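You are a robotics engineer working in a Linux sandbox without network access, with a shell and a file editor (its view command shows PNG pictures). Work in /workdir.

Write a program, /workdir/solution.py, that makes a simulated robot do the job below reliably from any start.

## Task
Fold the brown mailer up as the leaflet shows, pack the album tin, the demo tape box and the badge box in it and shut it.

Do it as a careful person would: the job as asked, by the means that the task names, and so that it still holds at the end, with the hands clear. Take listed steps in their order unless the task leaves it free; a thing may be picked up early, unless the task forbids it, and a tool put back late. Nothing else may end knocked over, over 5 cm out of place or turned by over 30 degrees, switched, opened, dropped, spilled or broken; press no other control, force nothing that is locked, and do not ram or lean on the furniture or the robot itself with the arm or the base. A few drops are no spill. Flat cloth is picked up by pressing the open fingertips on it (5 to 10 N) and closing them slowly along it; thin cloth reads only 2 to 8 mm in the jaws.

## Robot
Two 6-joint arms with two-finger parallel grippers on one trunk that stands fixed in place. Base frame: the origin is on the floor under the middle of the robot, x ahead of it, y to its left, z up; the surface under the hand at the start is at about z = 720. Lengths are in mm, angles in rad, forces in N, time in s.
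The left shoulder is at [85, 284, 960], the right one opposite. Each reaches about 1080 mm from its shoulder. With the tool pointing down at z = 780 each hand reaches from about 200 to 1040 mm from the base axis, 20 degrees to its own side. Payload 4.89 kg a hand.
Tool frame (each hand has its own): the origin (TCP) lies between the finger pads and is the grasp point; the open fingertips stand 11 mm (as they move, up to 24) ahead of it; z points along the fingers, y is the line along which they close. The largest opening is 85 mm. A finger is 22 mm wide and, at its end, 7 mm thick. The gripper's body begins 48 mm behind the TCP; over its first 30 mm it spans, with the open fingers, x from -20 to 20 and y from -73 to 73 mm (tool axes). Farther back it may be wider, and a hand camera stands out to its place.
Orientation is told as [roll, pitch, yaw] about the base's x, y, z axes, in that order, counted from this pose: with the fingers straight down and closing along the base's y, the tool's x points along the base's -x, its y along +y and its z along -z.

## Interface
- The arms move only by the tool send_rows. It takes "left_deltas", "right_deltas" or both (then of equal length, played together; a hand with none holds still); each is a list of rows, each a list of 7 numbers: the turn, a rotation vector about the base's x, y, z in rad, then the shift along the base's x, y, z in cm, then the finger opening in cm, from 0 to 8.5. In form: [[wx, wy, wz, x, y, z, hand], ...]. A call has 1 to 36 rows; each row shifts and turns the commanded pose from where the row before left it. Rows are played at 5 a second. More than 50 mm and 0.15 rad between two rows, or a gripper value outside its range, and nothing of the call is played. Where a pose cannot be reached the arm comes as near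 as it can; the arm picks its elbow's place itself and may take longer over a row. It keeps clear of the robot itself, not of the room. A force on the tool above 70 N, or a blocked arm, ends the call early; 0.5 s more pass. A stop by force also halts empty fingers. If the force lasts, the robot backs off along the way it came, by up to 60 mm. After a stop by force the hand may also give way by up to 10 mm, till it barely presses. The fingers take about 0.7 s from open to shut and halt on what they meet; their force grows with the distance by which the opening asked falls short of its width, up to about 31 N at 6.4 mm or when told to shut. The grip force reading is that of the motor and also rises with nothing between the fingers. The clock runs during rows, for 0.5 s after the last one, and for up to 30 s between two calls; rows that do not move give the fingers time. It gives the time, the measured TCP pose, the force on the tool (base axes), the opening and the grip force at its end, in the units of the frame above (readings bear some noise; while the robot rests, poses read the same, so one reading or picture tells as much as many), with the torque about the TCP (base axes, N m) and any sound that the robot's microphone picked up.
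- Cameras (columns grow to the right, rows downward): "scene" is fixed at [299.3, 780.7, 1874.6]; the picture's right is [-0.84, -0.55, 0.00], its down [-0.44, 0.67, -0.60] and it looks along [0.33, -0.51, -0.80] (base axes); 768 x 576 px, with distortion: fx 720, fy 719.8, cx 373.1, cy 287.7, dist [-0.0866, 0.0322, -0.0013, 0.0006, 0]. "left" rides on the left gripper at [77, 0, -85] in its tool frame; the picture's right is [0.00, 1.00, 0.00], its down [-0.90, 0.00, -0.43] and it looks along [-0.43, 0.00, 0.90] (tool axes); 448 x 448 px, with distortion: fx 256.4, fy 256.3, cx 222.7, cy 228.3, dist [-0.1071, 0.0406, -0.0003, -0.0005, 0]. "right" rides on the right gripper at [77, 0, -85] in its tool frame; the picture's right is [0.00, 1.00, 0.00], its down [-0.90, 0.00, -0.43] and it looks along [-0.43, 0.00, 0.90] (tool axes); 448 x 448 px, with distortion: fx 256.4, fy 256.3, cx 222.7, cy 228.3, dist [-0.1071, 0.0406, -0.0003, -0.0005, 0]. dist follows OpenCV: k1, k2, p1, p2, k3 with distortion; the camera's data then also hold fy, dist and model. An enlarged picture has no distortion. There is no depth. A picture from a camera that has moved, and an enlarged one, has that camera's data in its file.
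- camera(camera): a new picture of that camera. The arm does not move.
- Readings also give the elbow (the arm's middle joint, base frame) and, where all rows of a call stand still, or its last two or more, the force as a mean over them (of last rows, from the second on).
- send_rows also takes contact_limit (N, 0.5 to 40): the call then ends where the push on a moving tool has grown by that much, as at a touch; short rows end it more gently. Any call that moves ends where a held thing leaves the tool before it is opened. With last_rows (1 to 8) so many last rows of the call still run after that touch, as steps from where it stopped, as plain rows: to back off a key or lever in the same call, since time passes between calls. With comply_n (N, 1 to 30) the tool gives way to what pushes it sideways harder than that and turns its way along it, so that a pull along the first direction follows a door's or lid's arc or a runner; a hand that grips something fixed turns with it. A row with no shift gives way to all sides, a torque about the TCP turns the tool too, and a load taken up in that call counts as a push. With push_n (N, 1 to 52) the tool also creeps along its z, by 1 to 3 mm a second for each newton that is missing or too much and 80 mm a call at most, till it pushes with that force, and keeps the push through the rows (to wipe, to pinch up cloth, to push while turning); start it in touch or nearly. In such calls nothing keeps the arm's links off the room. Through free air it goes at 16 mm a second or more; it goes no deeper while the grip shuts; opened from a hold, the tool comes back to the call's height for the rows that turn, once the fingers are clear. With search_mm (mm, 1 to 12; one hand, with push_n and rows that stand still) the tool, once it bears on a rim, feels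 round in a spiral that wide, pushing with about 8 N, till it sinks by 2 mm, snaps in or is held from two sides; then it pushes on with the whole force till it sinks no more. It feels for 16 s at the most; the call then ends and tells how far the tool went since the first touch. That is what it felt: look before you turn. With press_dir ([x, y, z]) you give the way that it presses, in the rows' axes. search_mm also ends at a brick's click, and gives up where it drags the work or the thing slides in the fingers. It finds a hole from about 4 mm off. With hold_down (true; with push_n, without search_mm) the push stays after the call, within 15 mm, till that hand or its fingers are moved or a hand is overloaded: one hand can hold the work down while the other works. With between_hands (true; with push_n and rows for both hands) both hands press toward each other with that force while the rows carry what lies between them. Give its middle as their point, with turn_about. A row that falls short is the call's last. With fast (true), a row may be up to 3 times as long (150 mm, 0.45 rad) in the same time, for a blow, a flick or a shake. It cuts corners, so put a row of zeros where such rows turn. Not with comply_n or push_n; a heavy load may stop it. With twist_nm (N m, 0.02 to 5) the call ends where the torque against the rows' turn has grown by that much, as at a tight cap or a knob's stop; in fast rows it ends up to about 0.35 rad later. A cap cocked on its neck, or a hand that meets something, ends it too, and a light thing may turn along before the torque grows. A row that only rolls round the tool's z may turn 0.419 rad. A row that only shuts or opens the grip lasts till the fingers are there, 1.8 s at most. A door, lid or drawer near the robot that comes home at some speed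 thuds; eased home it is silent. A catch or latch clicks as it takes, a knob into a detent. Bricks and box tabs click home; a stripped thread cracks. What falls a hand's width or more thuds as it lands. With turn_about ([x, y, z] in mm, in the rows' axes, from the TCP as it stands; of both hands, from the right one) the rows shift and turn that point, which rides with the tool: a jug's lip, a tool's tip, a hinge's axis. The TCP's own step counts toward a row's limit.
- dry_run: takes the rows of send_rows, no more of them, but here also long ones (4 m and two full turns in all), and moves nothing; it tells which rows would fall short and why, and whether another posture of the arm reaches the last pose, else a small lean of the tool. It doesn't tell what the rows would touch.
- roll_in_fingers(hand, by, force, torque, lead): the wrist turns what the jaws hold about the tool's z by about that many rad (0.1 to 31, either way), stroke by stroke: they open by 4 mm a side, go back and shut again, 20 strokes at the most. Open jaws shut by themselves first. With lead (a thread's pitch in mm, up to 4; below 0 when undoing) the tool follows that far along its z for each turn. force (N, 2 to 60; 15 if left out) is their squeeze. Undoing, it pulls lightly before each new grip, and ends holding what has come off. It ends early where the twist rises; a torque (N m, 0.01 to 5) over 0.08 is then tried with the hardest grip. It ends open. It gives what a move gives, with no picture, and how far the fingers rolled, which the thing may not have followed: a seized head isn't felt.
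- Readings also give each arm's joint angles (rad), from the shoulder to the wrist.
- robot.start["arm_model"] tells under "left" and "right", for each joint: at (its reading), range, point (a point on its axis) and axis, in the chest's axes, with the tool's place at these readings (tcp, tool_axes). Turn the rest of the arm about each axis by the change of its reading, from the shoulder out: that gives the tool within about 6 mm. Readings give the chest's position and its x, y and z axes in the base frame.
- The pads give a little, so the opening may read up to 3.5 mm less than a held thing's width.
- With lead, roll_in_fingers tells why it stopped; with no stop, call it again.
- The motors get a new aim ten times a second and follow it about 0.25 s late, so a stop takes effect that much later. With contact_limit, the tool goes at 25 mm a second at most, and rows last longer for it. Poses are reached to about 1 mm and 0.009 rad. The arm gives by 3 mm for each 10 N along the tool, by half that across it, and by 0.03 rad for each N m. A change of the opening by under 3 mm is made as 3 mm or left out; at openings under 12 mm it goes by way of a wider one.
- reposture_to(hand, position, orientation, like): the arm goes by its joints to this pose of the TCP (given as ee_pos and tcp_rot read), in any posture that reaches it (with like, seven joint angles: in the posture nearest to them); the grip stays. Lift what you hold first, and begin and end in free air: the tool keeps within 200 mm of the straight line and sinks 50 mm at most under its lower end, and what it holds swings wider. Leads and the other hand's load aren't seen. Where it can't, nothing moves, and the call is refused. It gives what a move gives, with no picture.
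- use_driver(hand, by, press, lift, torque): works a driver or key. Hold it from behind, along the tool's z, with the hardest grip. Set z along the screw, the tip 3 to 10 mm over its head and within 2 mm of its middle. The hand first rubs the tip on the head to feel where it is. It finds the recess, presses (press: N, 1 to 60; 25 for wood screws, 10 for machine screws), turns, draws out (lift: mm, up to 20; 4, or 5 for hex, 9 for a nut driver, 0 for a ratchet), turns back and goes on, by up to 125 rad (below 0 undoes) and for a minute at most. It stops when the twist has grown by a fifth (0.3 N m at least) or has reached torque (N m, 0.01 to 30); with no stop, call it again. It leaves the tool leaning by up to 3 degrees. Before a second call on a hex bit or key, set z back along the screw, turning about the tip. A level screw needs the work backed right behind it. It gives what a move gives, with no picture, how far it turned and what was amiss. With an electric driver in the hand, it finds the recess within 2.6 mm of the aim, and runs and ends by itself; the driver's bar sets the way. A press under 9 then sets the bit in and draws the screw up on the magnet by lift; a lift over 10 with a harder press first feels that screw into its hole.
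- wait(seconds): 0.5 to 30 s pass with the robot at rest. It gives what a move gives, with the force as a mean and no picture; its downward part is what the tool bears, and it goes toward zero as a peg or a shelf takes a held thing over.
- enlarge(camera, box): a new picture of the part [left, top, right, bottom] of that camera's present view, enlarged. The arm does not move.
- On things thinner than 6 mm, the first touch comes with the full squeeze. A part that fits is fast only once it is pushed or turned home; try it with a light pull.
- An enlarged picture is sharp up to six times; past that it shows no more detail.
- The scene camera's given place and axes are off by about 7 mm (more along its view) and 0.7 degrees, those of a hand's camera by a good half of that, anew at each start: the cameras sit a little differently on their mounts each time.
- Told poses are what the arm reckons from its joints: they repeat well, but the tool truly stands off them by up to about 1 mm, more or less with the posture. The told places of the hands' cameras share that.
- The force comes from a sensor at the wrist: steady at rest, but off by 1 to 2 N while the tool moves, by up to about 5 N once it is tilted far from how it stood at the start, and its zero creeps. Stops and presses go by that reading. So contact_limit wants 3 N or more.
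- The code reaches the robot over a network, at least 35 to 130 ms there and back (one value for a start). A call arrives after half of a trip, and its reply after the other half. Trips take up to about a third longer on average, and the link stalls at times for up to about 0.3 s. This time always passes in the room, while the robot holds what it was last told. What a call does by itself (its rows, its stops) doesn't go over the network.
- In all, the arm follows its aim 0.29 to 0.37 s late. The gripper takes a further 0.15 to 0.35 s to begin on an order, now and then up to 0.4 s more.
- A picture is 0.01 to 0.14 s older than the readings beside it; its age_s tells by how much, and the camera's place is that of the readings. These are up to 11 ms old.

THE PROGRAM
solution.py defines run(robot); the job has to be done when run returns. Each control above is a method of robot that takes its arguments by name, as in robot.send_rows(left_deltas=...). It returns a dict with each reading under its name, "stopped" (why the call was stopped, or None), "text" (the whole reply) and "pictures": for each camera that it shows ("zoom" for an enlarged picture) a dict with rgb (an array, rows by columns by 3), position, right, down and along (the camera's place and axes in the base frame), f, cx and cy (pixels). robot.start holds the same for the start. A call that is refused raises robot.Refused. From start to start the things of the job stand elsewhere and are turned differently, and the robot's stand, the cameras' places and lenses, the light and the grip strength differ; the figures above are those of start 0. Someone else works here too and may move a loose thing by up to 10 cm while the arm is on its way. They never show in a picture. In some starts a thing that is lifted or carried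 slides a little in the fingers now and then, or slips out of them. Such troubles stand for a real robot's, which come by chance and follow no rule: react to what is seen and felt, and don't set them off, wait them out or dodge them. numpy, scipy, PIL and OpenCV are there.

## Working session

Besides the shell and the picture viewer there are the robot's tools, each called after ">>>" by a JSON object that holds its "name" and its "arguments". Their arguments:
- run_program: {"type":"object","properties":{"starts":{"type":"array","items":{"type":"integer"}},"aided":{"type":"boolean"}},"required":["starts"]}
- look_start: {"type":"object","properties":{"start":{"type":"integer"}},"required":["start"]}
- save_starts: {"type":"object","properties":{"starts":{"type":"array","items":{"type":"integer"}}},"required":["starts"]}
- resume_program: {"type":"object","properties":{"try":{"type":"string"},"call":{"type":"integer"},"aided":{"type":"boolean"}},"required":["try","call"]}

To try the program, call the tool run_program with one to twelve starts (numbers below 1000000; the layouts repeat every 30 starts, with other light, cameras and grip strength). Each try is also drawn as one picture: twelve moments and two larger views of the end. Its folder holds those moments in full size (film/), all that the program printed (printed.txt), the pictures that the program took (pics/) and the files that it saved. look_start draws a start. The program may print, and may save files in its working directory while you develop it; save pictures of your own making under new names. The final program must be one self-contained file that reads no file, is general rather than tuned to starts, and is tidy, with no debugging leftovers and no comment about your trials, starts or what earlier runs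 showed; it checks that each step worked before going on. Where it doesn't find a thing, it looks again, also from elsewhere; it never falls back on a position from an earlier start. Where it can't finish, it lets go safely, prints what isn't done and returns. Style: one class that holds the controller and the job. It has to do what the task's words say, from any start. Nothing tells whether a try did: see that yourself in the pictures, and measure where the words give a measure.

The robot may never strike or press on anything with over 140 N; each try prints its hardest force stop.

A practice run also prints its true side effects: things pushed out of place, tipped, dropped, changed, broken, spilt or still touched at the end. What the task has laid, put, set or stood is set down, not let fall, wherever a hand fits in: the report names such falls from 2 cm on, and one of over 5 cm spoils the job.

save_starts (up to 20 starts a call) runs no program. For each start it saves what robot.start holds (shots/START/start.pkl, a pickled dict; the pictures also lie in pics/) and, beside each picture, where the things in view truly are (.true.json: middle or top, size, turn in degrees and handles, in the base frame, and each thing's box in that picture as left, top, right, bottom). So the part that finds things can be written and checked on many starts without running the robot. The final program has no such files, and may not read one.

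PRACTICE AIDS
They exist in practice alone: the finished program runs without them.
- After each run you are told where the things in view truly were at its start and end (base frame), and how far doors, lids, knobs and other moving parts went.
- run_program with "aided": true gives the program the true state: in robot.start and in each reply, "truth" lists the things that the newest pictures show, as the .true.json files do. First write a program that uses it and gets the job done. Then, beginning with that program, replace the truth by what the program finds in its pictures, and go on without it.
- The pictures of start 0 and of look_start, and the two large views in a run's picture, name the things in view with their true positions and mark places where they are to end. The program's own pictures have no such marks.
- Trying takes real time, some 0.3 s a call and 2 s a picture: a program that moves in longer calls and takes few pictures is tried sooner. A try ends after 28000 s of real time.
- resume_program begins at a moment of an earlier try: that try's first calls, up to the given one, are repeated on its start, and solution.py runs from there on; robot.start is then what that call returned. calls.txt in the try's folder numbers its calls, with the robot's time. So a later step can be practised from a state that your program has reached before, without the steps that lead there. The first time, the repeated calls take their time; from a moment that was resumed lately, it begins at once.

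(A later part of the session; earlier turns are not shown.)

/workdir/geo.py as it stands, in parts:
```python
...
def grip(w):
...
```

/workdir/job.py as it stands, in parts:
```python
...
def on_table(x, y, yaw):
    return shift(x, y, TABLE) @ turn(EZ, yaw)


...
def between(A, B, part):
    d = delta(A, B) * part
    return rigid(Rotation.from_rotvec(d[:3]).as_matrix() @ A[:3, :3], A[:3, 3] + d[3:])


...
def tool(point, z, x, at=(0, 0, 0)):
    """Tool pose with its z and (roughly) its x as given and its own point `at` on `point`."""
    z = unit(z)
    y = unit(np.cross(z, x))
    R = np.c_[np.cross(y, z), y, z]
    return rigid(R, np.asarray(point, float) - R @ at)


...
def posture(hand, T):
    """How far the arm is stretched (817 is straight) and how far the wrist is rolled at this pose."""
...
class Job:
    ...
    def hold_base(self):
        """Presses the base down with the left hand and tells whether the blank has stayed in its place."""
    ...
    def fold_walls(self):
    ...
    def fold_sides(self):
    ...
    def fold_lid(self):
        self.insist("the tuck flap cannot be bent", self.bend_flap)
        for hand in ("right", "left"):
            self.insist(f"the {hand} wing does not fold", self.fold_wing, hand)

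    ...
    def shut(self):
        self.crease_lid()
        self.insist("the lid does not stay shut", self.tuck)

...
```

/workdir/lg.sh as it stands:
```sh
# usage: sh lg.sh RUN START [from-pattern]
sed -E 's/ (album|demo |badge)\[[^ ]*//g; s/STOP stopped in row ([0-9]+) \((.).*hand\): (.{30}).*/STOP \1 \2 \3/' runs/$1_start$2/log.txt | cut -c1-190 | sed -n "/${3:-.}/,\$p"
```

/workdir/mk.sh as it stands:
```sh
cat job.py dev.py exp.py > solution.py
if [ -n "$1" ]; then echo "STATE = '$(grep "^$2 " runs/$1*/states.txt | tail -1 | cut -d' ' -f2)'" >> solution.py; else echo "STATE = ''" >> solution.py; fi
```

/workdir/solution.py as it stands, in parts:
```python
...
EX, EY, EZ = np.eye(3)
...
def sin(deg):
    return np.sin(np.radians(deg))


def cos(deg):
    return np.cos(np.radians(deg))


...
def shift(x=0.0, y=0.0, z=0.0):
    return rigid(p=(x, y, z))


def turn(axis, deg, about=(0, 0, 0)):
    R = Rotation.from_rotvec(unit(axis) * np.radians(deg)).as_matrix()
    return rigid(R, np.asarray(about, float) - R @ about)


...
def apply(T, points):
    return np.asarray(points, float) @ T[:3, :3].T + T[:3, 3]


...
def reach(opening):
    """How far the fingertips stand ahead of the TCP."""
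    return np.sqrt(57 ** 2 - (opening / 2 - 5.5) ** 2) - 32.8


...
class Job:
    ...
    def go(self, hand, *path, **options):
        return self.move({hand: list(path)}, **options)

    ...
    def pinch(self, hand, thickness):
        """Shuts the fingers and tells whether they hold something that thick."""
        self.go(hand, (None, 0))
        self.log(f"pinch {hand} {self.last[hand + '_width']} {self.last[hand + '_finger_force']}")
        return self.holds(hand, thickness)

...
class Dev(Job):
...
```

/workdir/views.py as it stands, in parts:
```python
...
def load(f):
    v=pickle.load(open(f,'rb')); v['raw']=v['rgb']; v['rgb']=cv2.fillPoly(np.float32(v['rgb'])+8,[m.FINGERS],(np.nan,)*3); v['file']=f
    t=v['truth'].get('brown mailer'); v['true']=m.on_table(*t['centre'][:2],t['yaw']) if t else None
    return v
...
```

```bash
cd /workdir; for d in runs/04[367]_start*; do echo "$d: $(grep -h -E ' set t' $d/log.txt | grep -o -E '(album|demo |badge)\[[^ ]*' | tr '\n' ' ')"; done; grep -h -B3 -A6 'left the tool' runs/04[367]_start*/log.txt | cut -c1-200 | head -60
```

```text
runs/043_start10: album[1,3,11],0,0 demo [415,112,8],-100,0 badge[495,205,8],-170,0 
runs/043_start4: 
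runs/043_start6: album[-0,3,11],0,0 demo [-0,2,27],0,0 badge[200,-12,8],178,0 badge[1,2,43],180,0 
runs/043_start7: album[1,1,11],0,1 badge[-0,2,27],0,0 demo [200,-11,8],-23,0 demo [-0,9,43],0,0 
runs/043_start8: album[0,2,11],177,0 demo [255,183,8],-73,0 badge[377,126,8],-12,0 demo [-1,2,27],179,0 badge[-0,3,43],-2,0 
runs/043_start9: album[-0,1,11],-180,0 demo [381,195,8],-11,0 badge[449,-27,8],-103,0 demo [-0,2,27],1,0 badge[-0,0,43],-180,0 
runs/046_start0: album[-0,4,11],-1,1 demo [257,171,8],-162,0 badge[279,303,8],-79,0 
runs/046_start10: album[-0,3,11],0,0 demo [415,113,8],-100,0 badge[494,207,8],-170,0 demo [-0,1,27],180,0 badge[-0,3,43],179,0 
runs/046_start11: album[-0,2,11],0,0 demo [222,288,8],39,0 badge[-1,1,27],180,1 demo [201,-13,8],40,0 demo [1,2,43],-1,0 
runs/046_start12: album[-0,4,11],0,0 demo [349,86,8],-46,0 badge[197,307,8],26,0 
runs/046_start13: album[0,3,11],0,0 demo [312,173,8],-6,0 badge[221,206,8],-176,0 demo [1,4,27],-1,0 badge[201,-11,8],-177,0 badge[1,4,43],179,0 
runs/046_start14: album[-0,1,11],179,0 demo [181,251,8],-111,0 badge[348,220,8],129,0 badge[1,4,27],179,0 
runs/046_start15: album[0,5,11],179,0 demo [171,338,8],-158,0 badge[286,101,8],-174,0 
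runs/046_start16: album[0,4,11],180,0 demo [447,155,8],-67,0 badge[254,318,8],151,0 demo [-1,4,27],-1,0 badge[200,-10,8],161,0 badge[0,3,43],180,0 
runs/046_start17: 
runs/046_start18: album[-0,3,11],179,0 demo [181,311,8],142,0 badge[296,-17,8],-93,0 badge[-0,3,27],180,0 
runs/046_start3: album[1,2,11],180,0 demo [294,236,8],-122,0 badge[307,151,8],-85,0 demo [0,3,27],180,0 badge[-0,4,43],180,0 
runs/046_start4: album[-0,2,11],0,0 demo [354,-53,8],79,0 badge[489,73,8],-16,0 demo [-1,2,27],0,0 badge[0,2,43],0,0 
runs/047_start0: album[-0,3,11],0,0 demo [259,170,8],-162,0 badge[282,301,8],-79,0 demo [0,3,27],180,0 badge[200,-10,8],-80,0 badge[-0,3,43],179,0 
runs/047_start12: 
runs/047_start14: album[-1,2,11],180,0 demo [183,251,8],-111,0 badge[349,219,8],129,0 badge[-1,4,27],179,1 demo [203,-11,8],-110,0 demo [0,2,43],179,0 
runs/047_start15: 
runs/047_start17: 
runs/047_start18: 
runs/047_start19: album[-0,2,11],179,0 demo [375,164,8],126,0 badge[162,258,8],64,0 demo [-1,5,27],179,0 badge[201,-9,8],63,0 badge[0,4,43],-1,0 
runs/047_start7: album[-1,1,11],0,0 demo [285,327,8],-23,0 badge[387,227,8],20,0 album[0,-1,11],0,0 badge[0,2,27],0,0 demo [199,-10,9],-23,1 demo [1,3,43],0,0 
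#77 front rest t201 LF[-1,1,-2] M[-2,-2,2],-87,0 lid=-9 F=87 B=91
#80 under t208 LF[2,1,3] Lerr2 RF[1,-0,3] M[-7,-4,36],-87,13 lid=-8 B=90
#82 opened t212 RF[1,-0,4] M[-3,-4,2],-88,0 Ri=5 Rt=5 Ro=63 rfe=85
   STOP stopped in row 28 (right hand): the held thing left the tool; the commanded pose is now the measured one
#84 bend 150 t220 LF[0,1,-2] M[-1,-4,1],-87,0 Ri=57 Ro=90 Rt=92 rfe=90 F=85
#85 bend 160 t222 LF[-1,1,-2] M[-1,-4,2],-87,0 Ri=66 Rt=93
#86 bend 170 t224 Rw24.1 M[-0,-4,2],-87,0 Ri=76 Rt=89
#87 bend 180 t226 M[-1,-4,2],-87,0 Ri=109 Rt=69
#88 pinch right 10.8 18.0 t228 Rw10.8 M[-1,-4,2],-87,0
#92 palm t233 LF[1,1,-5] RF[2,-5,25] Rerr14 Rw9.4 M[-1,-3,2],-87,0 Ri=101 Rt=79
--
#102 ear rest t248 LF[-1,-2,1] Rw9.2 M[0,-2,2],-87,0 lfe=86
#105 under t254 Rw9.2 M[4,-3,28],-87,15
#107 opened t258 LF[-2,-1,2] Rw9.2 M[0,-2,3],-87,0 Li=5 Lt=5 Lo=63 lfe=87
   STOP stopped in row 28 (left hand): the held thing left the tool; the commanded pose is now the measured one
#109 bend 150 t266 LF[-2,0,4] Rw9.2 M[1,-2,2],-87,0 Li=49 Lo=90 Lt=99 lbe=90 lfe=90
   STOP stopped in row 4 (left hand): the held thing left the tool; the commanded pose is now the measured one
#111 bend 160 t268 Rw9.2 M[1,-2,2],-87,0 Li=59
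#112 bend 170 t270 LF[3,1,1] Lw25.6 RF[-2,-1,1] Rw9.2 M[-1,-2,2],-87,0 Li=68 Lo=89 Lt=96
#113 bend 180 t272 Lw12.8 Rw9.2 M[0,-2,2],-87,0 Li=107 Lt=70
#114 pinch left 9.5 35.6 t273 Lw9.5 RF[-1,-1,4] Rerr2 Rw9.2 M[1,-2,3],-87,1 Li=102 Lt=78
   | heard: click, click
#118 palm t277 LF[2,-11,41] Lerr16 Lw9.2 RF[-4,2,-2] Rw9.2 M[0,-2,2],-87,0 Li=99 Lt=82
--
#91 ear rest t229 Rw9.2 M[1,-6,2],-88,0
#94 under t235 Rw9.2 M[4,-5,27],-88,16
#96 opened t239 Rw9.2 M[-0,-5,2],-89,0 Li=5 Lt=5 Lo=64 lfe=87
   STOP stopped in row 28 (left hand): the held thing left the tool; the commanded pose is now the measured one
#98 bend 150 t247 Rw9.2 M[-0,-5,1],-89,0 Li=48 Lo=90 Lt=100 lfe=90
#99 bend 160 t249 Rw9.2 M[1,-5,2],-89,0 Li=60
#100 bend 170 t251 LF[2,-1,-0] Lw23.5 RF[-3,-0,-0] Rw9.2 M[-1,-5,2],-89,0 Li=77 Lo=89 Lt=89
#101 bend 180 t252 LF[2,-1,-0] Lw12.9 Rw9.2 M[-1,-5,2],-89,0 Li=107 Lt=70
#102 pinch left 9.5 30.2 t253 LF[1,-1,-4] Lw9.5 RF[-0,1,3] Rw9.2 M[-0,-5,2],-89,0 Li=104 Lt=76
   | heard: click, click
--
#72 under t186 LF[4,1,2] Lerr2 RF[-1,-2,2] M[-5,-3,38],-87,13 B=90
#74 opened t191 RF[-1,-3,2] M[-1,-4,2],-87,0 Ri=5 Rt=5 Ro=63 lid=-7 rfe=85
#75 bend 150 t198 LF[3,1,-2] M[-0,-4,2],-87,0 Ri=60 Ro=90 Rt=88 rfe=90 F=84
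   STOP stopped in row 4 (right hand): the held thing left the tool; the commanded pose is now the measured one
#77 bend 160 t200 LF[2,1,-1] M[-0,-3,2],-87,0 Ri=69 Ro=89 Rt=90
#78 bend 170 t202 LF[2,1,-0] Rw24.0 M[1,-3,3],-87,0 Ri=76
#79 bend 180 t203 LF[2,0,-2] Rw15.4 M[2,-3,3],-87,1 Ri=102 Rt=72 lid=-8
#80 pinch right 9.9 26.4 t205 LF[5,0,0] RF[-3,1,-2] Rw9.9 M[1,-3,2],-87,0 Ri=107 Rt=73
#84 palm t211 LF[4,1,-4] Lerr2 RF[3,-5,30] Rerr16 Rw9.3 M[1,-2,2],-87,0 Ro=90 Ri=103 Rt=77
   STOP stopped in row 5 (right hand): the force on the tool changed by as much as was asked; the commanded pose now lies on the row's line, as far along as t
--
#66 front rest t172 LF[-1,3,3] M[1,-1,2],-89,0 lid=-8 F=87 B=90
#69 under t179 LF[-0,3,8] M[-5,-4,37],-89,13 lid=-7 B=89
#71 opened t183 LF[-2,3,4] RF[1,-0,2] M[-0,-4,2],-89,0 Ri=5 Rt=5 Ro=63 rfe=85
   STOP stopped in row 28 (right hand): the held thing left the tool; the commanded pose is now the measured one
#73 bend 150 t191 LF[-2,3,2] RF[1,-1,2] M[-0,-3,2],-89,0 Ri=59 Ro=90 Rt=90 rfe=90 F=84
#74 bend 160 t192 LF[-4,3,4] M[-1,-3,2],-89,0 Ri=68 Rt=92
#75 bend 170 t194 LF[-2,3,3] Rw24.4 M[2,-3,2],-89,1 Ri=74 Rt=90
#76 bend 180 t196 LF[-1,2,4] Rw11.6 M[1,-3,2],-89,0 Ri=108 Rt=70 lid=-9 B=90
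#77 pinch right 11.2 17.3 t197 LF[-3,2,5] Rw11.2 M[-0,-3,2],-89,0
#81 palm t202 LF[-1,3,2] RF[4,-5,29] Rerr15 Rw9.2 M[-0,-2,2],-89,0 Rt=71
--
#92 ear rest t228 LF[-0,2,2] Rw9.2 M[2,-3,2],-89,0
#95 under t234 LF[-1,2,2] Rw9.2 M[6,-3,26],-89,15
#97 opened t238 LF[-2,3,3] Rw9.2 M[1,-3,2],-89,0 Li=5 Lt=5 Lo=63 lfe=87
```

```bash
cd /workdir; sh lg.sh 047 17 'slid' | tail -22; cat runs/047_start17/printed.txt; grep -h 'joint' runs/04*/log.txt | cut -c1-200 | sort | uniq -c | head; python3 - <<'E'
import pickle
s=pickle.load(open('shots/17/start.pkl','rb'))
for h in ('right',):
    m=s['arm_model'][h]
    print(m)
E
```

```text
#30 slid t85 LF[1,-2,3] M[-73,-21,2],-87,0
   see #34 [676. 316.] [302]/[446] err[0.3,-0.2] 0.0
#38 pressed t106 LF[-2,-5,19] M[0,-0,1],-87,0
   see #39 [676. 314.] [120]/[156] err[-1.6,-0.2] 0.0
#43 front t118 LF[-3,2,19] Lerr3 RF[8,-17,27] Rerr17 M[0,2,1],-87,0 F=162 rfe=-79 lfe=-79
#44 rest t121 LF[-3,1,19] Lerr3 M[0,2,1],-87,0 rfe=-38 F=86 lfe=-38
#47 pinch right 3.3 23.2 t127 LF[-2,0,20] Lerr2 RF[-1,4,0] M[0,2,1],-87,0 F=83
#50 rolled t136 LF[2,1,-2] M[11,0,55],-87,22 Ro=10 Rt=5 Ri=4 rbe=1
#52 pinch left 3.0 22.9 t140 LF[2,1,-2] M[12,0,56],-87,22
#53 back t145 LF[1,1,7] Lerr3 RF[3,-2,1] M[1,-0,2],-87,0 lid=-36 rw=1 lbe=-1 B=136 Ro=-1 rbe=-1
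#57 pinch left 3.0 23.0 t150 LF[2,1,-3] M[0,1,3],-87,2 F=85 lid=-9 B=90 Rt=1
   STOP 4 l the force on the tool changed 
#60 level t154 LF[2,1,-2] M[-1,-0,2],-87,0 F=84 B=91
   | right hand out of reach, approached as far as the arm can: row 6 (row 6: joint 3 at its end (1 is at the shoulder); short by 38.0 mm and 0.0 rad)
Stopped: the right arm does not get where it should. Not done: the side walls, packing, the lid's flap and wings, shutting the lid.
      1    | right hand out of reach, approached as far as the arm can: row 2 (row 2: joint 3 at its end (1 is at the shoulder); short by 19.0 mm and 0.0 rad)
      1    | right hand out of reach, approached as far as the arm can: row 6 (row 6: joint 3 at its end (1 is at the shoulder); short by 38.0 mm and 0.0 rad)
      1 left_joint angles [0.007, 0.878, 0.0, 1.297, 1.681, 1.553, 0.031]
      1 left_joint angles [0.007, 0.878, 0.0, 1.299, 1.681, 1.553, 0.031]
      1 right_joint angles [0.747, 0.66, 0.0, 1.365, 2.026, 1.573, 0.724]
      1 right_joint angles [0.824, 0.681, 0.0, 1.429, 2.243, 1.7, 0.791]
{'at': [0.2878, 0.14992, 0.0, 1.66661, 1.81689, 1.57027, 0.28798], 'range': [[-2.96706, 2.96706], [-1.65806, 1.95477], [0.0, 0.0], [0.03491, 2.86234], [-1.15192, 4.76475], [-2.96706, 2.96706], [-3.05433, 3.05433]], 'point': [[60.0, -420.0, 0.0], [20.8, -287.7, 0.0], [20.8, -287.7, 0.0], [118.9, -395.3, 420.2], [483.4, -287.4, 324.9], [447.4, -165.6, 324.9], [543.3, -137.2, 224.9]], 'axis': [[0.0, 0.0, 1.0], [-0.2838, 0.9589, 0.0], [0.0, 0.0, 0.0], [-0.2838, 0.9589, 0.0], [0.2838, -0.9589, 0.0], [-0.9589, -0.2838, -0.0004], [0.0002, 0.0006, -1.0]], 'slides': [False, False, False, False, False, False, False], 'tcp': [543.4, -137.1, 82.9], 'tool_axes': [[-1.0, 0.0002, -0.0002], [0.0002, 1.0, 0.0006], [0.0002, 0.0006, -1.0]]}
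```

```bash
cd /workdir; cat mock.py; cat geo.py | head -120
```

```text
"""offline check of solution.py: IK, joint limits, arm gap, table clearance"""
import sys,pickle,json,glob,numpy as np,importlib.util
import geo
from scipy.spatial.transform import Rotation as Rot
JOB=[]; ANG={}
BOX=dict(F=89,B=88,lid=-11,lfe=90,rfe=90,lbe=90,rbe=90,Lo=90,Ro=90,Lt=83,Rt=83,Li=96,Ri=96)
STAGE={'packing':BOX,'flap rest':dict(tk=55,lid=-14),'lowered':dict(lid=90,tk=90)}
class Mock:
    class Refused(Exception): pass
    def __init__(s,n):
        s.start=pickle.load(open(f'shots/{n}/start.pkl','rb')); t=json.load(open(f'shots/{n}/pics/000_scene.true.json'))
        s.start['truth']=list({k['name']:k for f in glob.glob(f'shots/{n}/pics/*.true.json') for k in (lambda t:t if isinstance(t,list) else t['things'])(json.load(open(f)))}.values())
        s.r={k:v for k,v in s.start.items() if k!='truth'}; s.t=0; s.n=0
        s.T={h:geo.H(Rot.from_euler('xyz',s.r[h+'_tcp_rot']).as_matrix()@geo.R0,s.r[h+'_ee_pos']) for h in('left','right')}
        s.q={h:np.array(s.r[h+'_joint angles'])[[0,1,3,4,5,6]] for h in s.T}; s.w={h:85 for h in s.T}; s.stat={}; s.hit={}
    def send_rows(s,left_deltas=None,right_deltas=None,**kw):
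        D={h:d for h,d in(('left',left_deltas),('right',right_deltas)) if d}; s.n+=1
        st=s.stat
        def lo(k,v): st[k]=min(st.get(k,1e9),v)
        for i in range(len(next(iter(D.values())))):
            for h,d in D.items():
                r=np.array(d[i]); assert np.linalg.norm(r[:3])<=.15 and np.linalg.norm(r[3:6])<=5 and -1e-9<=r[6]<=8.5+1e-9,r
                T=s.T[h]; T[:3,:3]=Rot.from_rotvec(r[:3]).as_matrix()@T[:3,:3]; T[:3,3]+=r[3:6]*10; s.w[h]=r[6]*10
                q,e=geo.ik(h,T[:3,3],T[:3,:3],s.q[h]); H=h[0].upper()
                lo(H+'err',-e); lo(H+'dq',-np.abs(q-s.q[h]).max()*100); s.q[h]=q
                lo(H+'j7',np.degrees(3.05-abs(q[5]))); lo(H+'sing',np.degrees(np.arcsin(abs(np.sin(q[4]))))); lo(H+'elb',np.degrees(abs(q[2])))
                C=np.vstack([geo.corners(T@a,b) for a,b in geo.grip(s.w[h]).values()]); C=C[C[:,0]>520]
                if len(C): lo(H+'z',C[:,2].min()-720)
                if ANG and JOB and np.linalg.norm(T[:3,3]-JOB[0].box[:3,3])<420:
                    Tb=np.linalg.inv(JOB[0].box)@T
                    for k,v in geo.clear(Tb[:3,3],Tb[:3,:3],s.w[h],ANG,lim=5).items():
                        if k!='table': d_=s.hit.setdefault(H+':'+k,{}); d_[v[1].strip('+-')]=min(v[0],d_.get(v[1].strip('+-'),9))
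                lo(H+'armz',min([p[2]-r_ for a,b,r_ in geo.caps(h,q) for p in np.linspace(a,b,8) if p[0]+r_>505]+[1e9])-720)
            lo('arm',geo.armgap(s.q['left'],s.q['right']))
            if np.linalg.norm(s.T['left'][:3,3]-s.T['right'][:3,3])<350:
                lo('grip',geo.gripgap(*[(s.T[h][:3,3],s.T[h][:3,:3],s.w[h]) for h in s.T]))
            s.t+=.2
        s.t+=.6; return dict(s.reply(),stopped='touch' if kw.get('contact_limit')==5 else None,heard='click')
    def reply(s):
        for h,T in s.T.items():
            s.r[h+'_ee_pos']=list(T[:3,3]); s.r[h+'_tcp_rot']=list(Rot.from_matrix(T[:3,:3]@geo.R0).as_euler('xyz')); s.r[h+'_width']=s.w[h] or 3
        s.r['left_wrist_force']=[0,0,20]; s.r.update(t=s.t,stopped=None,text=''); return dict(s.r)
    def wait(s,**k): return s.reply()
    def camera(s,**k): return s.reply()
    def enlarge(s,**k): return s.reply()
LIM=dict(err=-2,dq=-45,j7=10,sing=15,elb=15,z=-13,armz=20,arm=20,grip=15)
sp=importlib.util.spec_from_file_location('sol','solution.py'); m=importlib.util.module_from_spec(sp); sp.loader.exec_module(m)
R=Mock(int(sys.argv[1]) if len(sys.argv)>1 else 0)
def log(j,tag=''):
    o=' '.join(f'{k}={v:.0f}' for k,v in R.stat.items() if v<LIM[k.lstrip('LR')])+' '+' '.join(k+'('+','.join(f'{a}{b:.0f}' for a,b in v.items())+')' for k,v in R.hit.items()); R.stat={}; R.hit={}
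    if o.strip() or 'a' in sys.argv[2]: print(f'{tag[:12]:12s} t{R.t:.0f}',o)
    JOB[:]=[j]
    if 'c' in sys.argv[2]:
        ANG.update(STAGE.get(tag,{}))
        if tag.split()[0] in('forward','bent'): w=eval(tag.split(' ',1)[1]); ANG.update(lid=w[0]-89,tk=w[1])
        if tag=='wing': ANG['lw' if 'rw' in ANG else 'rw']=90
if m.STATE:
    st=pickle.loads(bytes.fromhex(m.STATE))
    for h in R.T:
        T0=R.T[h].copy()
        for k in np.linspace(0,1,20): P=m.between(T0,st['pose'][h],k); R.q[h],e=geo.ik(h,P[:3,3],P[:3,:3],R.q[h])
        R.T[h]=st['pose'][h].copy()
    R.reply()
m.Dev.log=log; m.Dev.shot=lambda *a,**k:None
D=m.Dev; EDGE=float(sys.argv[3]) if len(sys.argv)>3 else [k for k in R.start['truth'] if k['name']=='red-dot key'][0]['centre'][0]-136
def locate(j,*a,**k):
    if not hasattr(j,'found'): j.found=1; j.box=j.truebox()@m.turn(m.EZ,float(sys.argv[4]) if len(sys.argv)>4 else 0)
    log(j,'locate'); return True
m.shows=lambda v,mo,p:mo is m.SHUT_LID
D.locate=locate; D.look=lambda j,h:j; D.match=lambda j,v,mo,p,**k:p; D.holds=lambda *a:True
def things(j,v):
    for n in m.ITEMS:
        if n not in getattr(j,'gone',()): j.items.setdefault(n,m.on_table(*j.truth[n]['centre'][:2],j.truth[n]['yaw']))
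D.note_things=things; m.spot=lambda j,n,h=None:j.items[n] if h is None else None; m.inside=lambda *a:True
fe=D.feel_edge
def feel(j): fe(j); j.edge=EDGE
D.feel_edge=feel
cg=D.choose_grasp
def choose(j,n,f):
    g=cg(j,n,f); T=j.items[n]@g[0]
    if 'v' in sys.argv[2]: print('   grasp',n,m.within(j.box,T[:3,3]).round(),'w',g[1],'tilt',round(np.degrees(np.arccos(min(1,-T[2,2])))),np.round(m.posture('right',T)))
    return g
D.choose_grasp=choose
pa=D.pack_all
if 's' in sys.argv[2]: D.fold_walls=lambda j:j.need(0,'enough')
D.pack_all=lambda j:(log(j,'packing'),pa(j))
m.run(R); print('box',JOB[0].box[:2,3].round(),'t',round(R.t))
import numpy as np, cv2, pickle
from scipy.spatial.transform import Rotation as Rot
from base import rot, frame, unit, R0
AM = pickle.load(open('shots/0/start.pkl','rb'))['arm_model']
def H(R=np.eye(3), p=(0,0,0)):
    T=np.eye(4); T[:3,:3]=R; T[:3,3]=p; return T
def hinge(p, ax, deg):
    R=rot(ax,deg); p=np.array(p,float); return H(R,p-R@p)
EAR=[(90,2.5),(142,2.5),(147,7),(147,53),(122,66.5),(90,69)]
WING=[(82.2,2),(92,3),(103,6.5),(113,13),(123,22),(135,35),(145.8,52),(145.8,90),(82.2,114)]
def panels(a):
    """a: dict of crease angles -> {name:(T,poly)} in the mailer frame"""
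    g=lambda k:a.get(k,0); I=np.eye(4); o={}
    rect=lambda x0,x1,y0,y1:[(x0,y0),(x1,y0),(x1,y1),(x0,y1)]
    o['base']=(I,rect(-93.2,93.2,-61.3,61.3))
    F=hinge([0,-61.3,1.5],[-1,0,0],g('F')); B=hinge([0,61.3,1.5],[1,0,0],g('B'))
    o['F']=(F,rect(-90,90,-132.7,-61.3)); o['B']=(B,rect(-90,90,61.3,133.6))
    L=B@hinge([0,133.6,1.5],[1,0,0],g('lid')); o['lid']=(L,rect(-82.2,82.2,133.6,254))
    o['tk']=(L@hinge([0,254,1.5],[1,0,0],g('tk')),[(-77,254),(77,254),(77,300),(71,315),(56,321),(-56,321),(-71,315),(-77,300)])
    for s,n in ((-1,'l'),(1,'r')):
        ax=[0,-s,0]; N=n.upper()
        o[n+'fe']=(F@hinge([90*s,0,1.5],ax,g(n+'fe')),[(s*x,-61.3-y) for x,y in EAR])
        o[n+'be']=(B@hinge([90*s,0,1.5],ax,g(n+'be')),[(s*x,61.3+y) for x,y in EAR])
        o[n+'w']=(L@hinge([82.2*s,0,1.5],ax,g(n+'w')),[(s*x,133.6+y) for x,y in WING])
        O=hinge([93.2*s,0,1.5],ax,g(N+'o')); o[N+'o']=(O,rect(93.2*s,166.4*s,-62,62))
        T=O@hinge([166.4*s,0,1.5],ax,g(N+'t')); o[N+'t']=(T,rect(166.4*s,172.7*s,-58,58))
        o[N+'i']=(T@hinge([172.7*s,0,1.5],ax,g(N+'i')),[(172.7*s,-58),(245*s,-55.5),(245*s,55.5),(172.7*s,58)])
    return o
_c={}
def cloud(n,poly):
    if n not in _c:
        P=np.array(poly,np.float32); lo,hi=P.min(0),P.max(0)
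        pts=[(x,y) for x in np.arange(lo[0],hi[0],5) for y in np.arange(lo[1],hi[1],5) if cv2.pointPolygonTest(P,(float(x),float(y)),False)>=0]
        for p,q in zip(P,np.roll(P,-1,0)):
            pts+=list(np.linspace(p,q,int(np.linalg.norm(q-p)/2)+2))
        _c[n]=np.c_[np.array(pts),np.full(len(pts),1.5),np.ones(len(pts))]
    return _c[n]
def tip(w): return 24.2-(57-np.sqrt(57**2-(w/2-5.5)**2))
def bx(x0,x1,y0,y1,z0,z1): return (H(p=[(x0+x1)/2,(y0+y1)/2,(z0+z1)/2]),np.abs([(x1-x0)/2,(y1-y0)/2,(z1-z0)/2]))
def link(a,b,r,hx):
    d=np.array([0,b[0]-a[0],b[1]-a[1]]); return (H(frame(d,np.cross(d,[1,0,0])),[0,(a[0]+b[0])/2,(a[1]+b[1])/2]),np.array([hx,r,np.linalg.norm(d)/2+r*.7]))
def grip(w):
    t=tip(w); h=w/2; o={}
    for s,n in ((1,'+'),(-1,'-')):
        o['pad'+n]=bx(-11,11,s*h,s*(h+7),t-37.5,t); o['back'+n]=bx(-8,8,s*(h+7),s*(h+11),t-37,t-6)
        o['knu'+n]=bx(-14,14,s*(h+2),s*(h+27),t-50,t-37.5)
        e=(s*np.interp(w,[0,40,85],[53,58,60]),np.interp(w,[0,40,85],[-62,-73,-85]))
        o['cpl'+n]=link((s*(h+22),t-45),e,7,14); o['inn'+n]=link((s*(h+9),t-43),(s*12.7,-78),6.5,19.5)
    o['palm']=bx(-20,20,-28,28,-80,-45)
    for k in range(3): o[f'body{k}']=(H(rot([0,0,1],30*k),[0,0,-140]),np.array([27.5,27.5,62]))
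    o['body']=bx(-38,38,-15,15,-200,-80); o['bodyy']=bx(-15,15,-38,38,-200,-80)
    o['blk']=bx(-50,-30,-12,12,-122,-70); o['cam']=bx(60,98,-15,15,-112,-78); o['stalk']=bx(30,70,-6,6,-125,-100)
    return o
def boxdist(T,hs,P):
    q=np.abs((P[:,:3]-T[:3,3])@T[:3,:3])-hs
    return (np.linalg.norm(np.maximum(q,0),axis=1)+np.minimum(q.max(1),0)).min()
CORN=np.array([[x,y,z] for x in(-1,1) for y in(-1,1) for z in(-1,1)])
def corners(T,hs): return (CORN*hs)@T[:3,:3].T+T[:3,3]
def clear(p,R,w,ang,Tm=np.eye(4),lim=8):
    """clearance of the gripper (pose in the table frame) to each panel"""
    G={k:(H(R,p)@T,hs) for k,(T,hs) in grip(w).items()}; out={}
    for n,(T,poly) in panels(ang).items():
        P=cloud(n,poly)@(Tm@T).T
        d,k=min((boxdist(Tb,hs,P)-1.5,k) for k,(Tb,hs) in G.items())
        if d<lim: out[n]=(round(float(d),1),k)
    d,k=min((corners(*v)[:,2].min(),k) for k,v in G.items())
    if d<lim: out['table']=(round(float(d),1),k)
    return out
def gripgap(a,b):
    Ga=[(H(a[1],a[0])@T,hs) for T,hs in grip(a[2]).values()]
    g=np.array([[x,y,z] for x in(-1,0,1) for y in(-1,0,1) for z in(-1,-.5,0,.5,1)])
    P=np.vstack([(g*hs)@(H(b[1],b[0])@T)[:3,:3].T+(H(b[1],b[0])@T)[:3,3] for T,hs in grip(b[2]).values()])
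    return min(boxdist(T,hs,P) for T,hs in Ga)
def fk(h,q):
    m=AM[h]; T=np.eye(4); pts=[]; ax=[]
    for i in (0,1,3,4,5,6):
        p=np.array(m['point'][i])+[0,0,960]; a=np.array(m['axis'][i])
        pts.append((T@np.r_[p,1])[:3]); ax.append(T[:3,:3]@a)
        T=T@hinge(p,a,np.degrees(q[len(pts)-1]-m['at'][i]))
    return T@H(np.array(m['tool_axes']).T,np.array(m['tcp'])+[0,0,960]),np.array(pts),np.array(ax)
def q0(h): return np.array([AM[h]['at'][i] for i in (0,1,3,4,5,6)])
def ik(h,p,R,q=None):
    q=q0(h) if q is None else q.copy(); rg=np.array([AM[h]['range'][i] for i in (0,1,3,4,5,6)])
    for it in range(60):
        T,pts,ax=fk(h,q); e=np.r_[(p-T[:3,3])/300,Rot.from_matrix(R@T[:3,:3].T).as_rotvec()]
        if np.linalg.norm(e)<1e-3: break
        J=np.r_[np.cross(ax,T[:3,3]-pts).T/300,ax.T]
        d=np.linalg.solve(J.T@J+1e-3*np.eye(6),J.T@e); q=np.clip(q+d*min(1,.4/np.abs(d).max()),rg[:,0],rg[:,1])
    return q,np.linalg.norm(e)*300
def caps(h,q):
    T,pts,ax=fk(h,q); z=T[:3,2]; w2=T[:3,3]-242*z; n=ax[1]*(1 if h=='left' else -1)
    up=pts[1]-pts[0]
    return [(pts[1],pts[2]+up,58),(pts[2]+up*1.1,pts[2],62),(pts[2],pts[3],45),(pts[3]+n*30,pts[4],48),(pts[4]-unit(w2-pts[4])*45,w2+unit(w2-pts[4])*0,46),(w2-z*50,T[:3,3]-120*z,44)]
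def armgap(ql,qr):
    o=1e9; t=np.linspace(0,1,12)[:,None]
    for i,(a,b,r) in enumerate(caps('left',ql)):
        for j,(c,d,s) in enumerate(caps('right',qr)):
            o=min(o,np.linalg.norm((a+(b-a)*t)[:,None]-(c+(d-c)*t)[None],axis=2).min()-r-s+15*(i==0 or j==0))
    return o
def draw(ang,hands,Tm=np.eye(4),view=(-60,25),size=420,scale=0.85,at=(0,20,80)):
    az,el=np.radians(view); d=np.array([np.cos(az)*np.cos(el),np.sin(az)*np.cos(el),np.sin(el)])
    r=unit(np.cross([0,0,1],d)); u=np.cross(d,r); V=np.array([r,-u,d])
    img=np.full((size,size,3),255,np.uint8); zb=np.full((size,size),-1e9); Y,X=np.mgrid[:size,:size]
    def face(P,col):
        q=(P-at)@V.T*scale; q[:,:2]+=size/2; n=np.cross(q[1]-q[0],q[2]-q[0])
        if np.linalg.norm(n)<1e-6: return
        n=unit(n); m=np.zeros((size,size),np.uint8); I=np.round(q[:,:2]).astype(np.int32); cv2.fillPoly(m,[I],1); cv2.polylines(m,[I],True,2)
        ys,xs=np.nonzero(m)
        z=np.clip(q[0,2]-(n[0]*(xs-q[0,0])+n[1]*(ys-q[0,1]))/(n[2] if abs(n[2])>1e-3 else 1e-3),q[:,2].min(),q[:,2].max())
        k=z>zb[ys,xs]; ys,xs=ys[k],xs[k]; zb[ys,xs]=z[k]
        img[ys,xs]=(np.array(col)*(.55+.45*abs(n[2]))*np.where(m[ys,xs]==2,.5,1)[:,None]).astype(np.uint8)
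    for n,(T,poly) in panels(ang).items():
        face((np.c_[np.array(poly),np.full(len(poly),1.5),np.ones(len(poly))]@(Tm@T).T)[:,:3],(235,185,110))
    for (p,R,w),col in zip(hands,((120,160,255),(130,230,130))):
        for T,hs in grip(w).values():
            C=corners(H(R,p)@T,hs)
            for f in ((0,1,3,2),(4,5,7,6),(0,1,5,4),(2,3,7,6),(0,2,6,4),(1,3,7,5)): face(C[list(f)],col)
    return img
```

```bash
cd /workdir; tail -8 runs/047_start17/calls.txt; sh mk.sh; python3 mock.py 17 a 598 | head -30; grep -l "short by 19.0" runs/04*/log.txt;  grep -B3 -A3 "short by 19.0" runs/04*/log.txt | cut -c1-200
```

```text
59 152.9 s send_rows
60 154.5 s send_rows
61 158.2 s send_rows
62 160.3 s send_rows
63 161.8 s send_rows
64 163.4 s send_rows
65 164.9 s send_rows
66 166.4 s send_rows
locate       t5  
edge 702     t45  
locate       t49  
caged        t58  
slid         t64  
locate       t71  
pressed      t80  
front        t91 Rz=-16 grip=15 
rest         t94  
pinch right  t99  
rolled       t108  
pinch left 3 t110  
back         t115  
pinch left 3 t119  
level        t122  
ear          t131  
ear rest     t132  
ear          t137  
ear rest     t139  
front rest   t143  
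under        t149  
opened       t153  
bend 150     t159  
bend 160     t161  
bend 170     t162  
bend 180     t163  
pinch right  t164  
palm         t168  
palm open    t170  
seated       t172  
runs/043_start10/log.txt
runs/043_start10/log.txt-   see #133 [593. 258.] [302]/[324] err[1.5,-0.9] 0.2
runs/043_start10/log.txt-#133 inside None t316 M[2,-1,1],-90,0 lid=-11
runs/043_start10/log.txt-   item #136 album tin None
runs/043_start10/log.txt:   | right hand out of reach, approached as far as the arm can: row 2 (row 2: joint 3 at its end (1 is at the shoulder); short by 19.0 mm and 0.0 rad)
```

View /workdir/runs/047_start17/film.png

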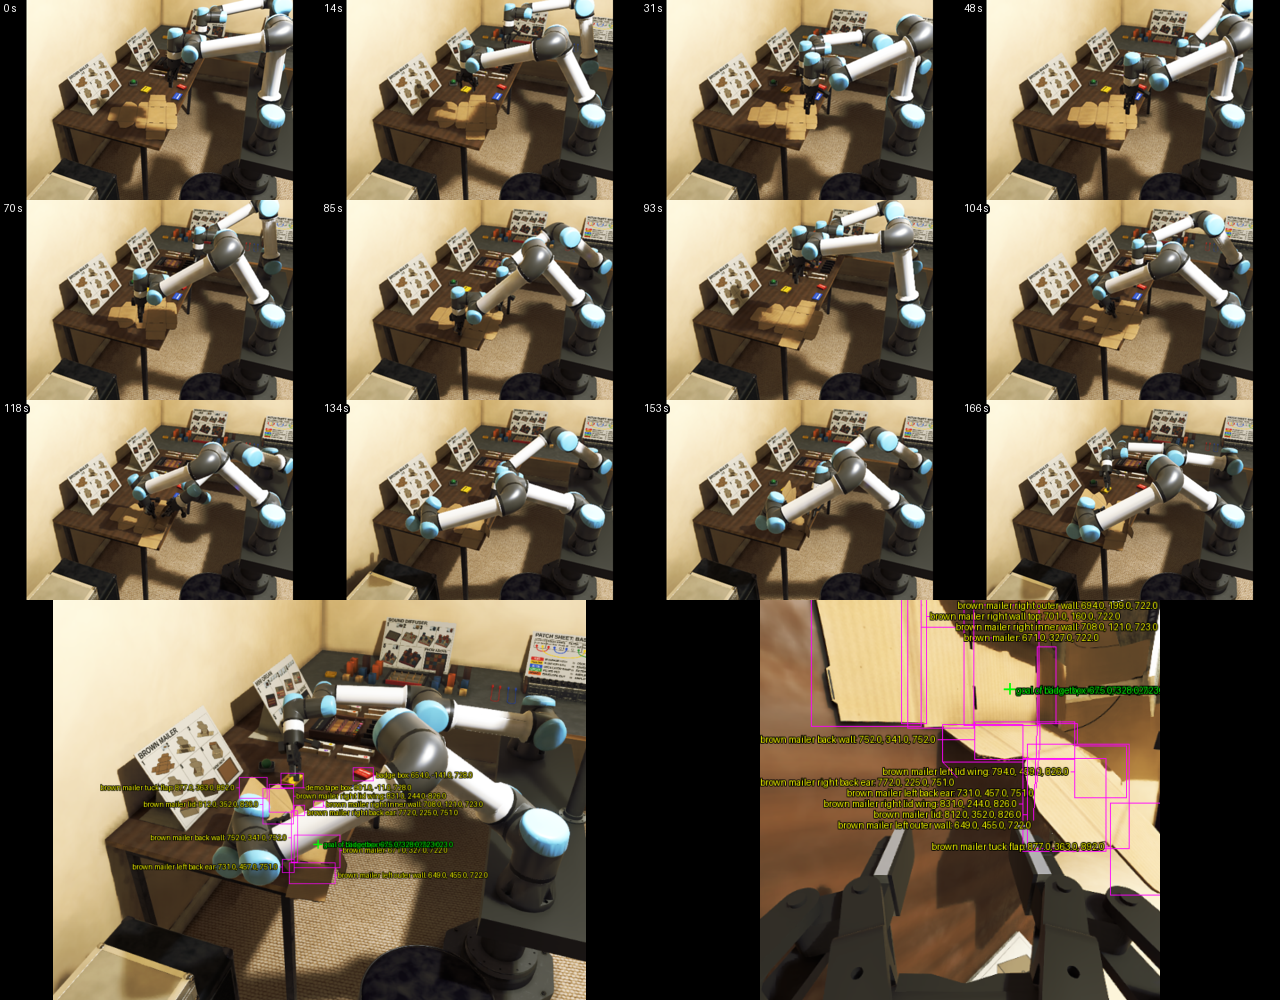

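```bash
cd /workdir; cat > t16.py <<'E'
"""reach sweep for the wall stages: stretch per logged step for given box poses"""
import sys,numpy as np,importlib.util,pickle
sp=importlib.util.spec_from_file_location('job','job.py'); m=importlib.util.module_from_spec(sp); sp.loader.exec_module(m)
class J(m.Job):
    def __init__(s,box,edge):
        s.box=box; s.edge=edge; s.pose={'left':m.tool((600,400,1000),-m.EZ,-m.EX),'right':m.tool((600,0,1000),-m.EZ,-m.EX)}; s.grip=dict(left=0,right=0); s.clicks=0
        s.last={'left_width':3,'right_width':3,'left_finger_force':0,'right_finger_force':0,'right_ee_pos':0}; s.cur={}; s.out=[]; s.items={}
    def move(s,paths,*a,**k):
        for h,p in paths.items():
            for T,g in p:
                if T is not None:
                    st=max(m.posture(h,m.between(s.pose[h],T,k))[0] for k in (.33,.67,1)); s.pose[h]=T; s.cur[h]=max(s.cur.get(h,0),st)
                if g is not None: s.grip[h]=g
        s.clicks+=1; return False
    def measured(s,h): return s.pose[h]
    def holds(s,*a): return True
    def look(s,h): return None
    def locate(s,*a,**k): return True
    def stays(s,v): return True
    def log(s,t=''):
        s.out+= [f"{t[:9]}:{h[0].upper()}{v:.0f}" for h,v in s.cur.items() if v>LIM]; s.cur={}
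LIM=int(sys.argv[1]) if len(sys.argv)>1 else 800
m.shows=lambda v,mo,p:mo is m.SHUT_LID
for edge,x in ((598,678),(598,665),(598,652),(548,649),(498,599)):
  for y in (225,255,295,335):
    for yaw in (-86.5,-93.5):
        j=J(m.on_table(x,y,yaw),edge); j.hold_base(); j.fold_walls(); j.fold_sides(); j.log('place'); j.fold_lid(); j.shut()
        print(x,y,yaw,' '.join(j.out))
E
python3 t16.py 800
```

```text
678 225 -86.5 
678 225 -93.5 
678 255 -86.5 ear:R807
678 255 -93.5 
678 295 -86.5 ear:R824
678 295 -93.5 rolled:L813 pinch lef:L812
678 335 -86.5 ear:R844 palm:R802 palm open:R802 seated:R803 opened:R803
678 335 -93.5 rolled:L828 pinch lef:L827 ear:R802 ear:L802
665 225 -86.5 
665 225 -93.5 
665 255 -86.5 
665 255 -93.5 
665 295 -86.5 ear:R813
665 295 -93.5 rolled:L801
665 335 -86.5 ear:R832
665 335 -93.5 rolled:L816 pinch lef:L815
652 225 -86.5 
652 225 -93.5 
652 255 -86.5 
652 255 -93.5 
652 295 -86.5 ear:R801
652 295 -93.5 
652 335 -86.5 ear:R821
652 335 -93.5 rolled:L804 pinch lef:L803
649 225 -86.5 
649 225 -93.5 
649 255 -86.5 
649 255 -93.5 
649 295 -86.5 
649 295 -93.5 
649 335 -86.5 ear:R818
649 335 -93.5 rolled:L801 pinch lef:L800
599 225 -86.5 
599 225 -93.5 
599 255 -86.5 
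599 255 -93.5 
599 295 -86.5 
599 295 -93.5 
599 335 -86.5 
599 335 -93.5 
```

```bash
cd /workdir
cat > exp.py <<'E'
VARIANT = 'A'
def run(robot):
    j = Dev(robot); self = j; hand = 'right'; s = 1
    def jaws(out, height, slope, opening):
        T = tool((s * out, 0, height), (-s * cos(slope), 0, -sin(slope)), -EY)
        upper = np.sign(T[:3, 1] @ (-s, 0, 1))
        return self.box @ T @ shift(0, -upper * opening / 2, -reach(opening)), opening
    def wedge(bend):
        inner = np.array([93.2, 74.7]) + 6.3 * np.array([-sin(bend / 2), cos(bend / 2)])
        inner += np.interp(bend, (80, 140), (46, 60)) * np.array([-sin(bend), cos(bend)])
        inner += 1.5 * np.array([cos(bend), sin(bend)])
        inner[1] = max(inner[1], np.interp(bend, (156, 180), (19, 22)))
        span = inner - (94.7, np.interp(bend, (0, 80, 140, 160, 180), (43, 27, 15, 16, 21.5)))
        inner[0] -= np.interp(bend, (50, 90), (-1, 1.5))
        return jaws(*inner, max(22, np.degrees(np.arctan2(-span[0], span[1]))), min(85, np.linalg.norm(span)))
    j.log('start')
    for start in (150, 160, 170):
        self.go(hand, *[wedge(start + more) for more in (2.5, 5, 7.5, 10)])
        self.log(f"bend {start + 10}")
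    self.pinch(hand, 9)
    self.go(hand, *[(None, None)] * 5); self.log(f"waited {self.last['right_width']} {self.last['right_finger_force']}")
    self.go(hand, *[(None, None)] * 5); self.log(f"waited {self.last['right_width']} {self.last['right_finger_force']}")
    about = apply(self.box, (94.7, 0, 21))
    P = self.pose[hand]
    for a in (6, 12, 18, 0):
        self.go(hand, (turn(self.box[:3, 1], a, about) @ P, None), spin=0.05); self.log(f"rock {a} {self.last['right_width']}")
E
sh mk.sh 047_start15 73; tail -c 300 solution.py | head -c 100; grep -c . runs/047_start15/states.txt
```

```text
00f03f0000000000808640000000000000000000000000000000000000000000000000000000000000f03f94749462758c0424
```

>>> {"name": "resume_program", "arguments": {"try": "047_start15", "call": 73, "aided": true}}

```text
start 15: the program ran to its end; ended at 209 s after 10 calls; force stops 0; side effects: band box lid is still touched; band box flap is still touched; band box left dust is still touched; band box right side is still touched; band box right inner is still touched; picture: runs/048_start15/film.png
truly, at the start (base frame, mm): brown mailer middle [698.0, 200.0, 721.0], turned -98.0 degrees; album tin middle [899.0, -115.0, 728.0], turned 175.0 degrees; brown mailer inside top [702.0, 199.0, 723.0], turned -98.0 degrees; demo tape box middle [1016.0, 41.0, 728.0], turned -158.0 degrees; badge box middle [777.0, -70.0, 728.0], turned -174.0 degrees; brown mailer left front ear middle [618.0, 330.0, 721.0], turned to -0.0 degrees (shut 90.0, open 0.0); brown mailer left outer wall middle [716.0, 329.0, 721.0], turned to 0.0 degrees (shut 90.0, open 0.0); brown mailer left wall top middle [721.0, 368.0, 721.0], turned to 0.0 degrees (shut 90.0, open 0.0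); brown mailer left inner wall middle [726.0, 407.0, 721.0], turned to 0.0 degrees (shut 90.0, open 0.0); brown mailer front wall middle [601.0, 213.0, 721.0], turned to 0.0 degrees (shut 90.0, open 0.0); brown mailer left back ear middle [810.0, 303.0, 721.0], turned to 0.0 degrees (shut 90.0, open 0.0); brown mailer back wall middle [795.0, 187.0, 721.0], turned to -0.0 degrees (shut 90.0, open 0.0); brown mailer right front ear middle [586.0, 96.0, 721.0], turned to -0.0 degrees (shut 90.0, open 0.0); brown mailer left lid wing middle [906.0, 282.0, 721.0], turned to 0.0 degrees (shut 90.0, open 0.0); red-dot key middle [728.0, -255.0, 730.0], turned -87.0 degrees; brown mailer right outer wall middle [680.0, 71.0, 721.0], turned to 0.0 degrees (shut 90.0, open 0.0)
truly, at the end (base frame, mm): brown mailer middle [660.0, 248.0, 722.0], turned -91.0 degrees; album tin middle [899.0, -115.0, 728.0], turned 175.0 degrees; brown mailer inside top [664.0, 248.0, 723.0], turned -91.0 degrees; demo tape box middle [1016.0, 41.0, 728.0], turned -158.0 degrees; badge box middle [777.0, -70.0, 728.0], turned -174.0 degrees; brown mailer right inner wall middle [659.0, 166.0, 761.0], turned to 100.3 degrees (shut 90.0, open 0.0); brown mailer right outer wall middle [659.0, 155.0, 758.0], turned to 89.5 degrees (shut 90.0, open 0.0); brown mailer right wall top middle [659.0, 158.0, 796.0], turned to 73.0 degrees (shut 90.0, open 0.0); brown mailer right back ear middle [694.0, 158.0, 758.0], turned to 89.5 degrees (shut 90.0, open 0.0); brown mailer right front ear middle [623.0, 159.0, 759.0], turned to 89.5 degrees (shut 90.0, open 0.0); brown mailer left lid wing middle [734.0, 357.0, 854.0], turned to -0.6 degrees (shut 90.0, open 0.0); brown mailer tuck flap middle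 [746.0, 248.0, 946.0], turned to 0.0 degrees (shut 90.0, open 0.0); brown mailer lid middle [732.0, 248.0, 854.0], turned to -6.8 degrees (shut 90.0, open 0.0); brown mailer back wall middle [723.0, 248.0, 758.0], turned to 88.5 degrees (shut 90.0, open 0.0); brown mailer right lid wing middle [731.0, 138.0, 854.0], turned to -1.3 degrees (shut 90.0, open 0.0); brown mailer front wall middle [596.0, 249.0, 758.0], turned to 86.3 degrees (shut 90.0, open 0.0)
truly, parts that move: brown mailer left front ear turns from 90 (shut) to 0 (open) degrees: -0 at the start, -78.8 to -0 on the way, -38.5 at the end; brown mailer left outer wall turns from 90 (shut) to 0 (open) degrees: 0 at the start, 0 to 2.4 on the way, 2.4 at the end; brown mailer left wall top turns from 90 (shut) to 0 (open) degrees: 0 at the start, 0 to 7 on the way, 7 at the end; brown mailer left inner wall turns from 90 (shut) to 0 (open) degrees: 0 at the start, 0 to 0 on the way, 0 at the end; brown mailer front wall turns from 90 (shut) to 0 (open) degrees: 0 at the start, -0.1 to 161.8 on the way, 86.3 at the end; brown mailer left back ear turns from 90 (shut) to 0 (open) degrees: 0 at the start, -1.4 to 0 on the way, -1.3 at the end; brown mailer back wall turns from 90 (shut) to 0 (open) degrees: -0 at the start, -0 to 135.7 on the way, 88.5 at the end; brown mailer right front ear turns from 90 (shut) to 0 (open) degrees: -0 at the start, -78.8 to 169.2 on the way, 89.5 at the end
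```

```bash
cd /workdir; sh lg.sh 048 15
```

```text
#73 start t193 LF[-3,1,-1] M[-1,-5,2],-91,0
#74 bend 160 t194 LF[-3,1,-1] M[-1,-5,2],-91,0 Ri=59
#75 bend 170 t196 LF[-2,1,-1] Rw26.0 M[1,-5,2],-91,0 Ri=66 Ro=89 Rt=97
#76 bend 180 t197 RF[-2,1,2] Rw25.5 M[6,-5,4],-91,1 Ri=67 Rt=96
#77 pinch right 25.5 20.5 t198 RF[-3,1,2] Rw25.5 M[6,-5,4],-91,1
#78 waited 25.2 20.4 t200 RF[-2,0,2] Rw25.2 M[6,-5,4],-91,1 Ri=68 Rt=95
#79 waited 25.2 19.8 t202 RF[-2,1,2] Rw25.2 M[6,-5,4],-91,1 Ri=69
#80 rock 6 17.6 t204 LF[-2,1,-2] Rw17.6 M[3,-5,3],-91,1 Ri=96 Rt=76
#81 rock 12 19.9 t205 LF[3,-0,-1] Lerr2 RF[-5,1,-1] Rw19.9 M[4,-6,3],-91,0 Ri=99 Rt=74
#82 rock 18 25.5 t207 LF[4,-0,-1] Lerr2 RF[-6,1,1] Rerr2 Rw25.5 M[5,-6,2],-91,0
#83 rock 0 15.1 t209 LF[-1,0,-4] RF[-1,0,5] Rerr3 Rw15.1 M[2,-5,2],-91,0 Ri=100
```

```bash
cd /workdir; sed -i 's/np.interp(bend, (0, 80, 140, 160, 180), (43, 27, 15, 16, 21.5))/np.interp(bend, (0, 80, 140, 160, 170, 180), (43, 27, 15, 19, 16, 21.5))/; s/for a in (6, 12, 18, 0):/for a in ():/' exp.py; sh mk.sh 047_start15 73
```

```text
(no output)
```

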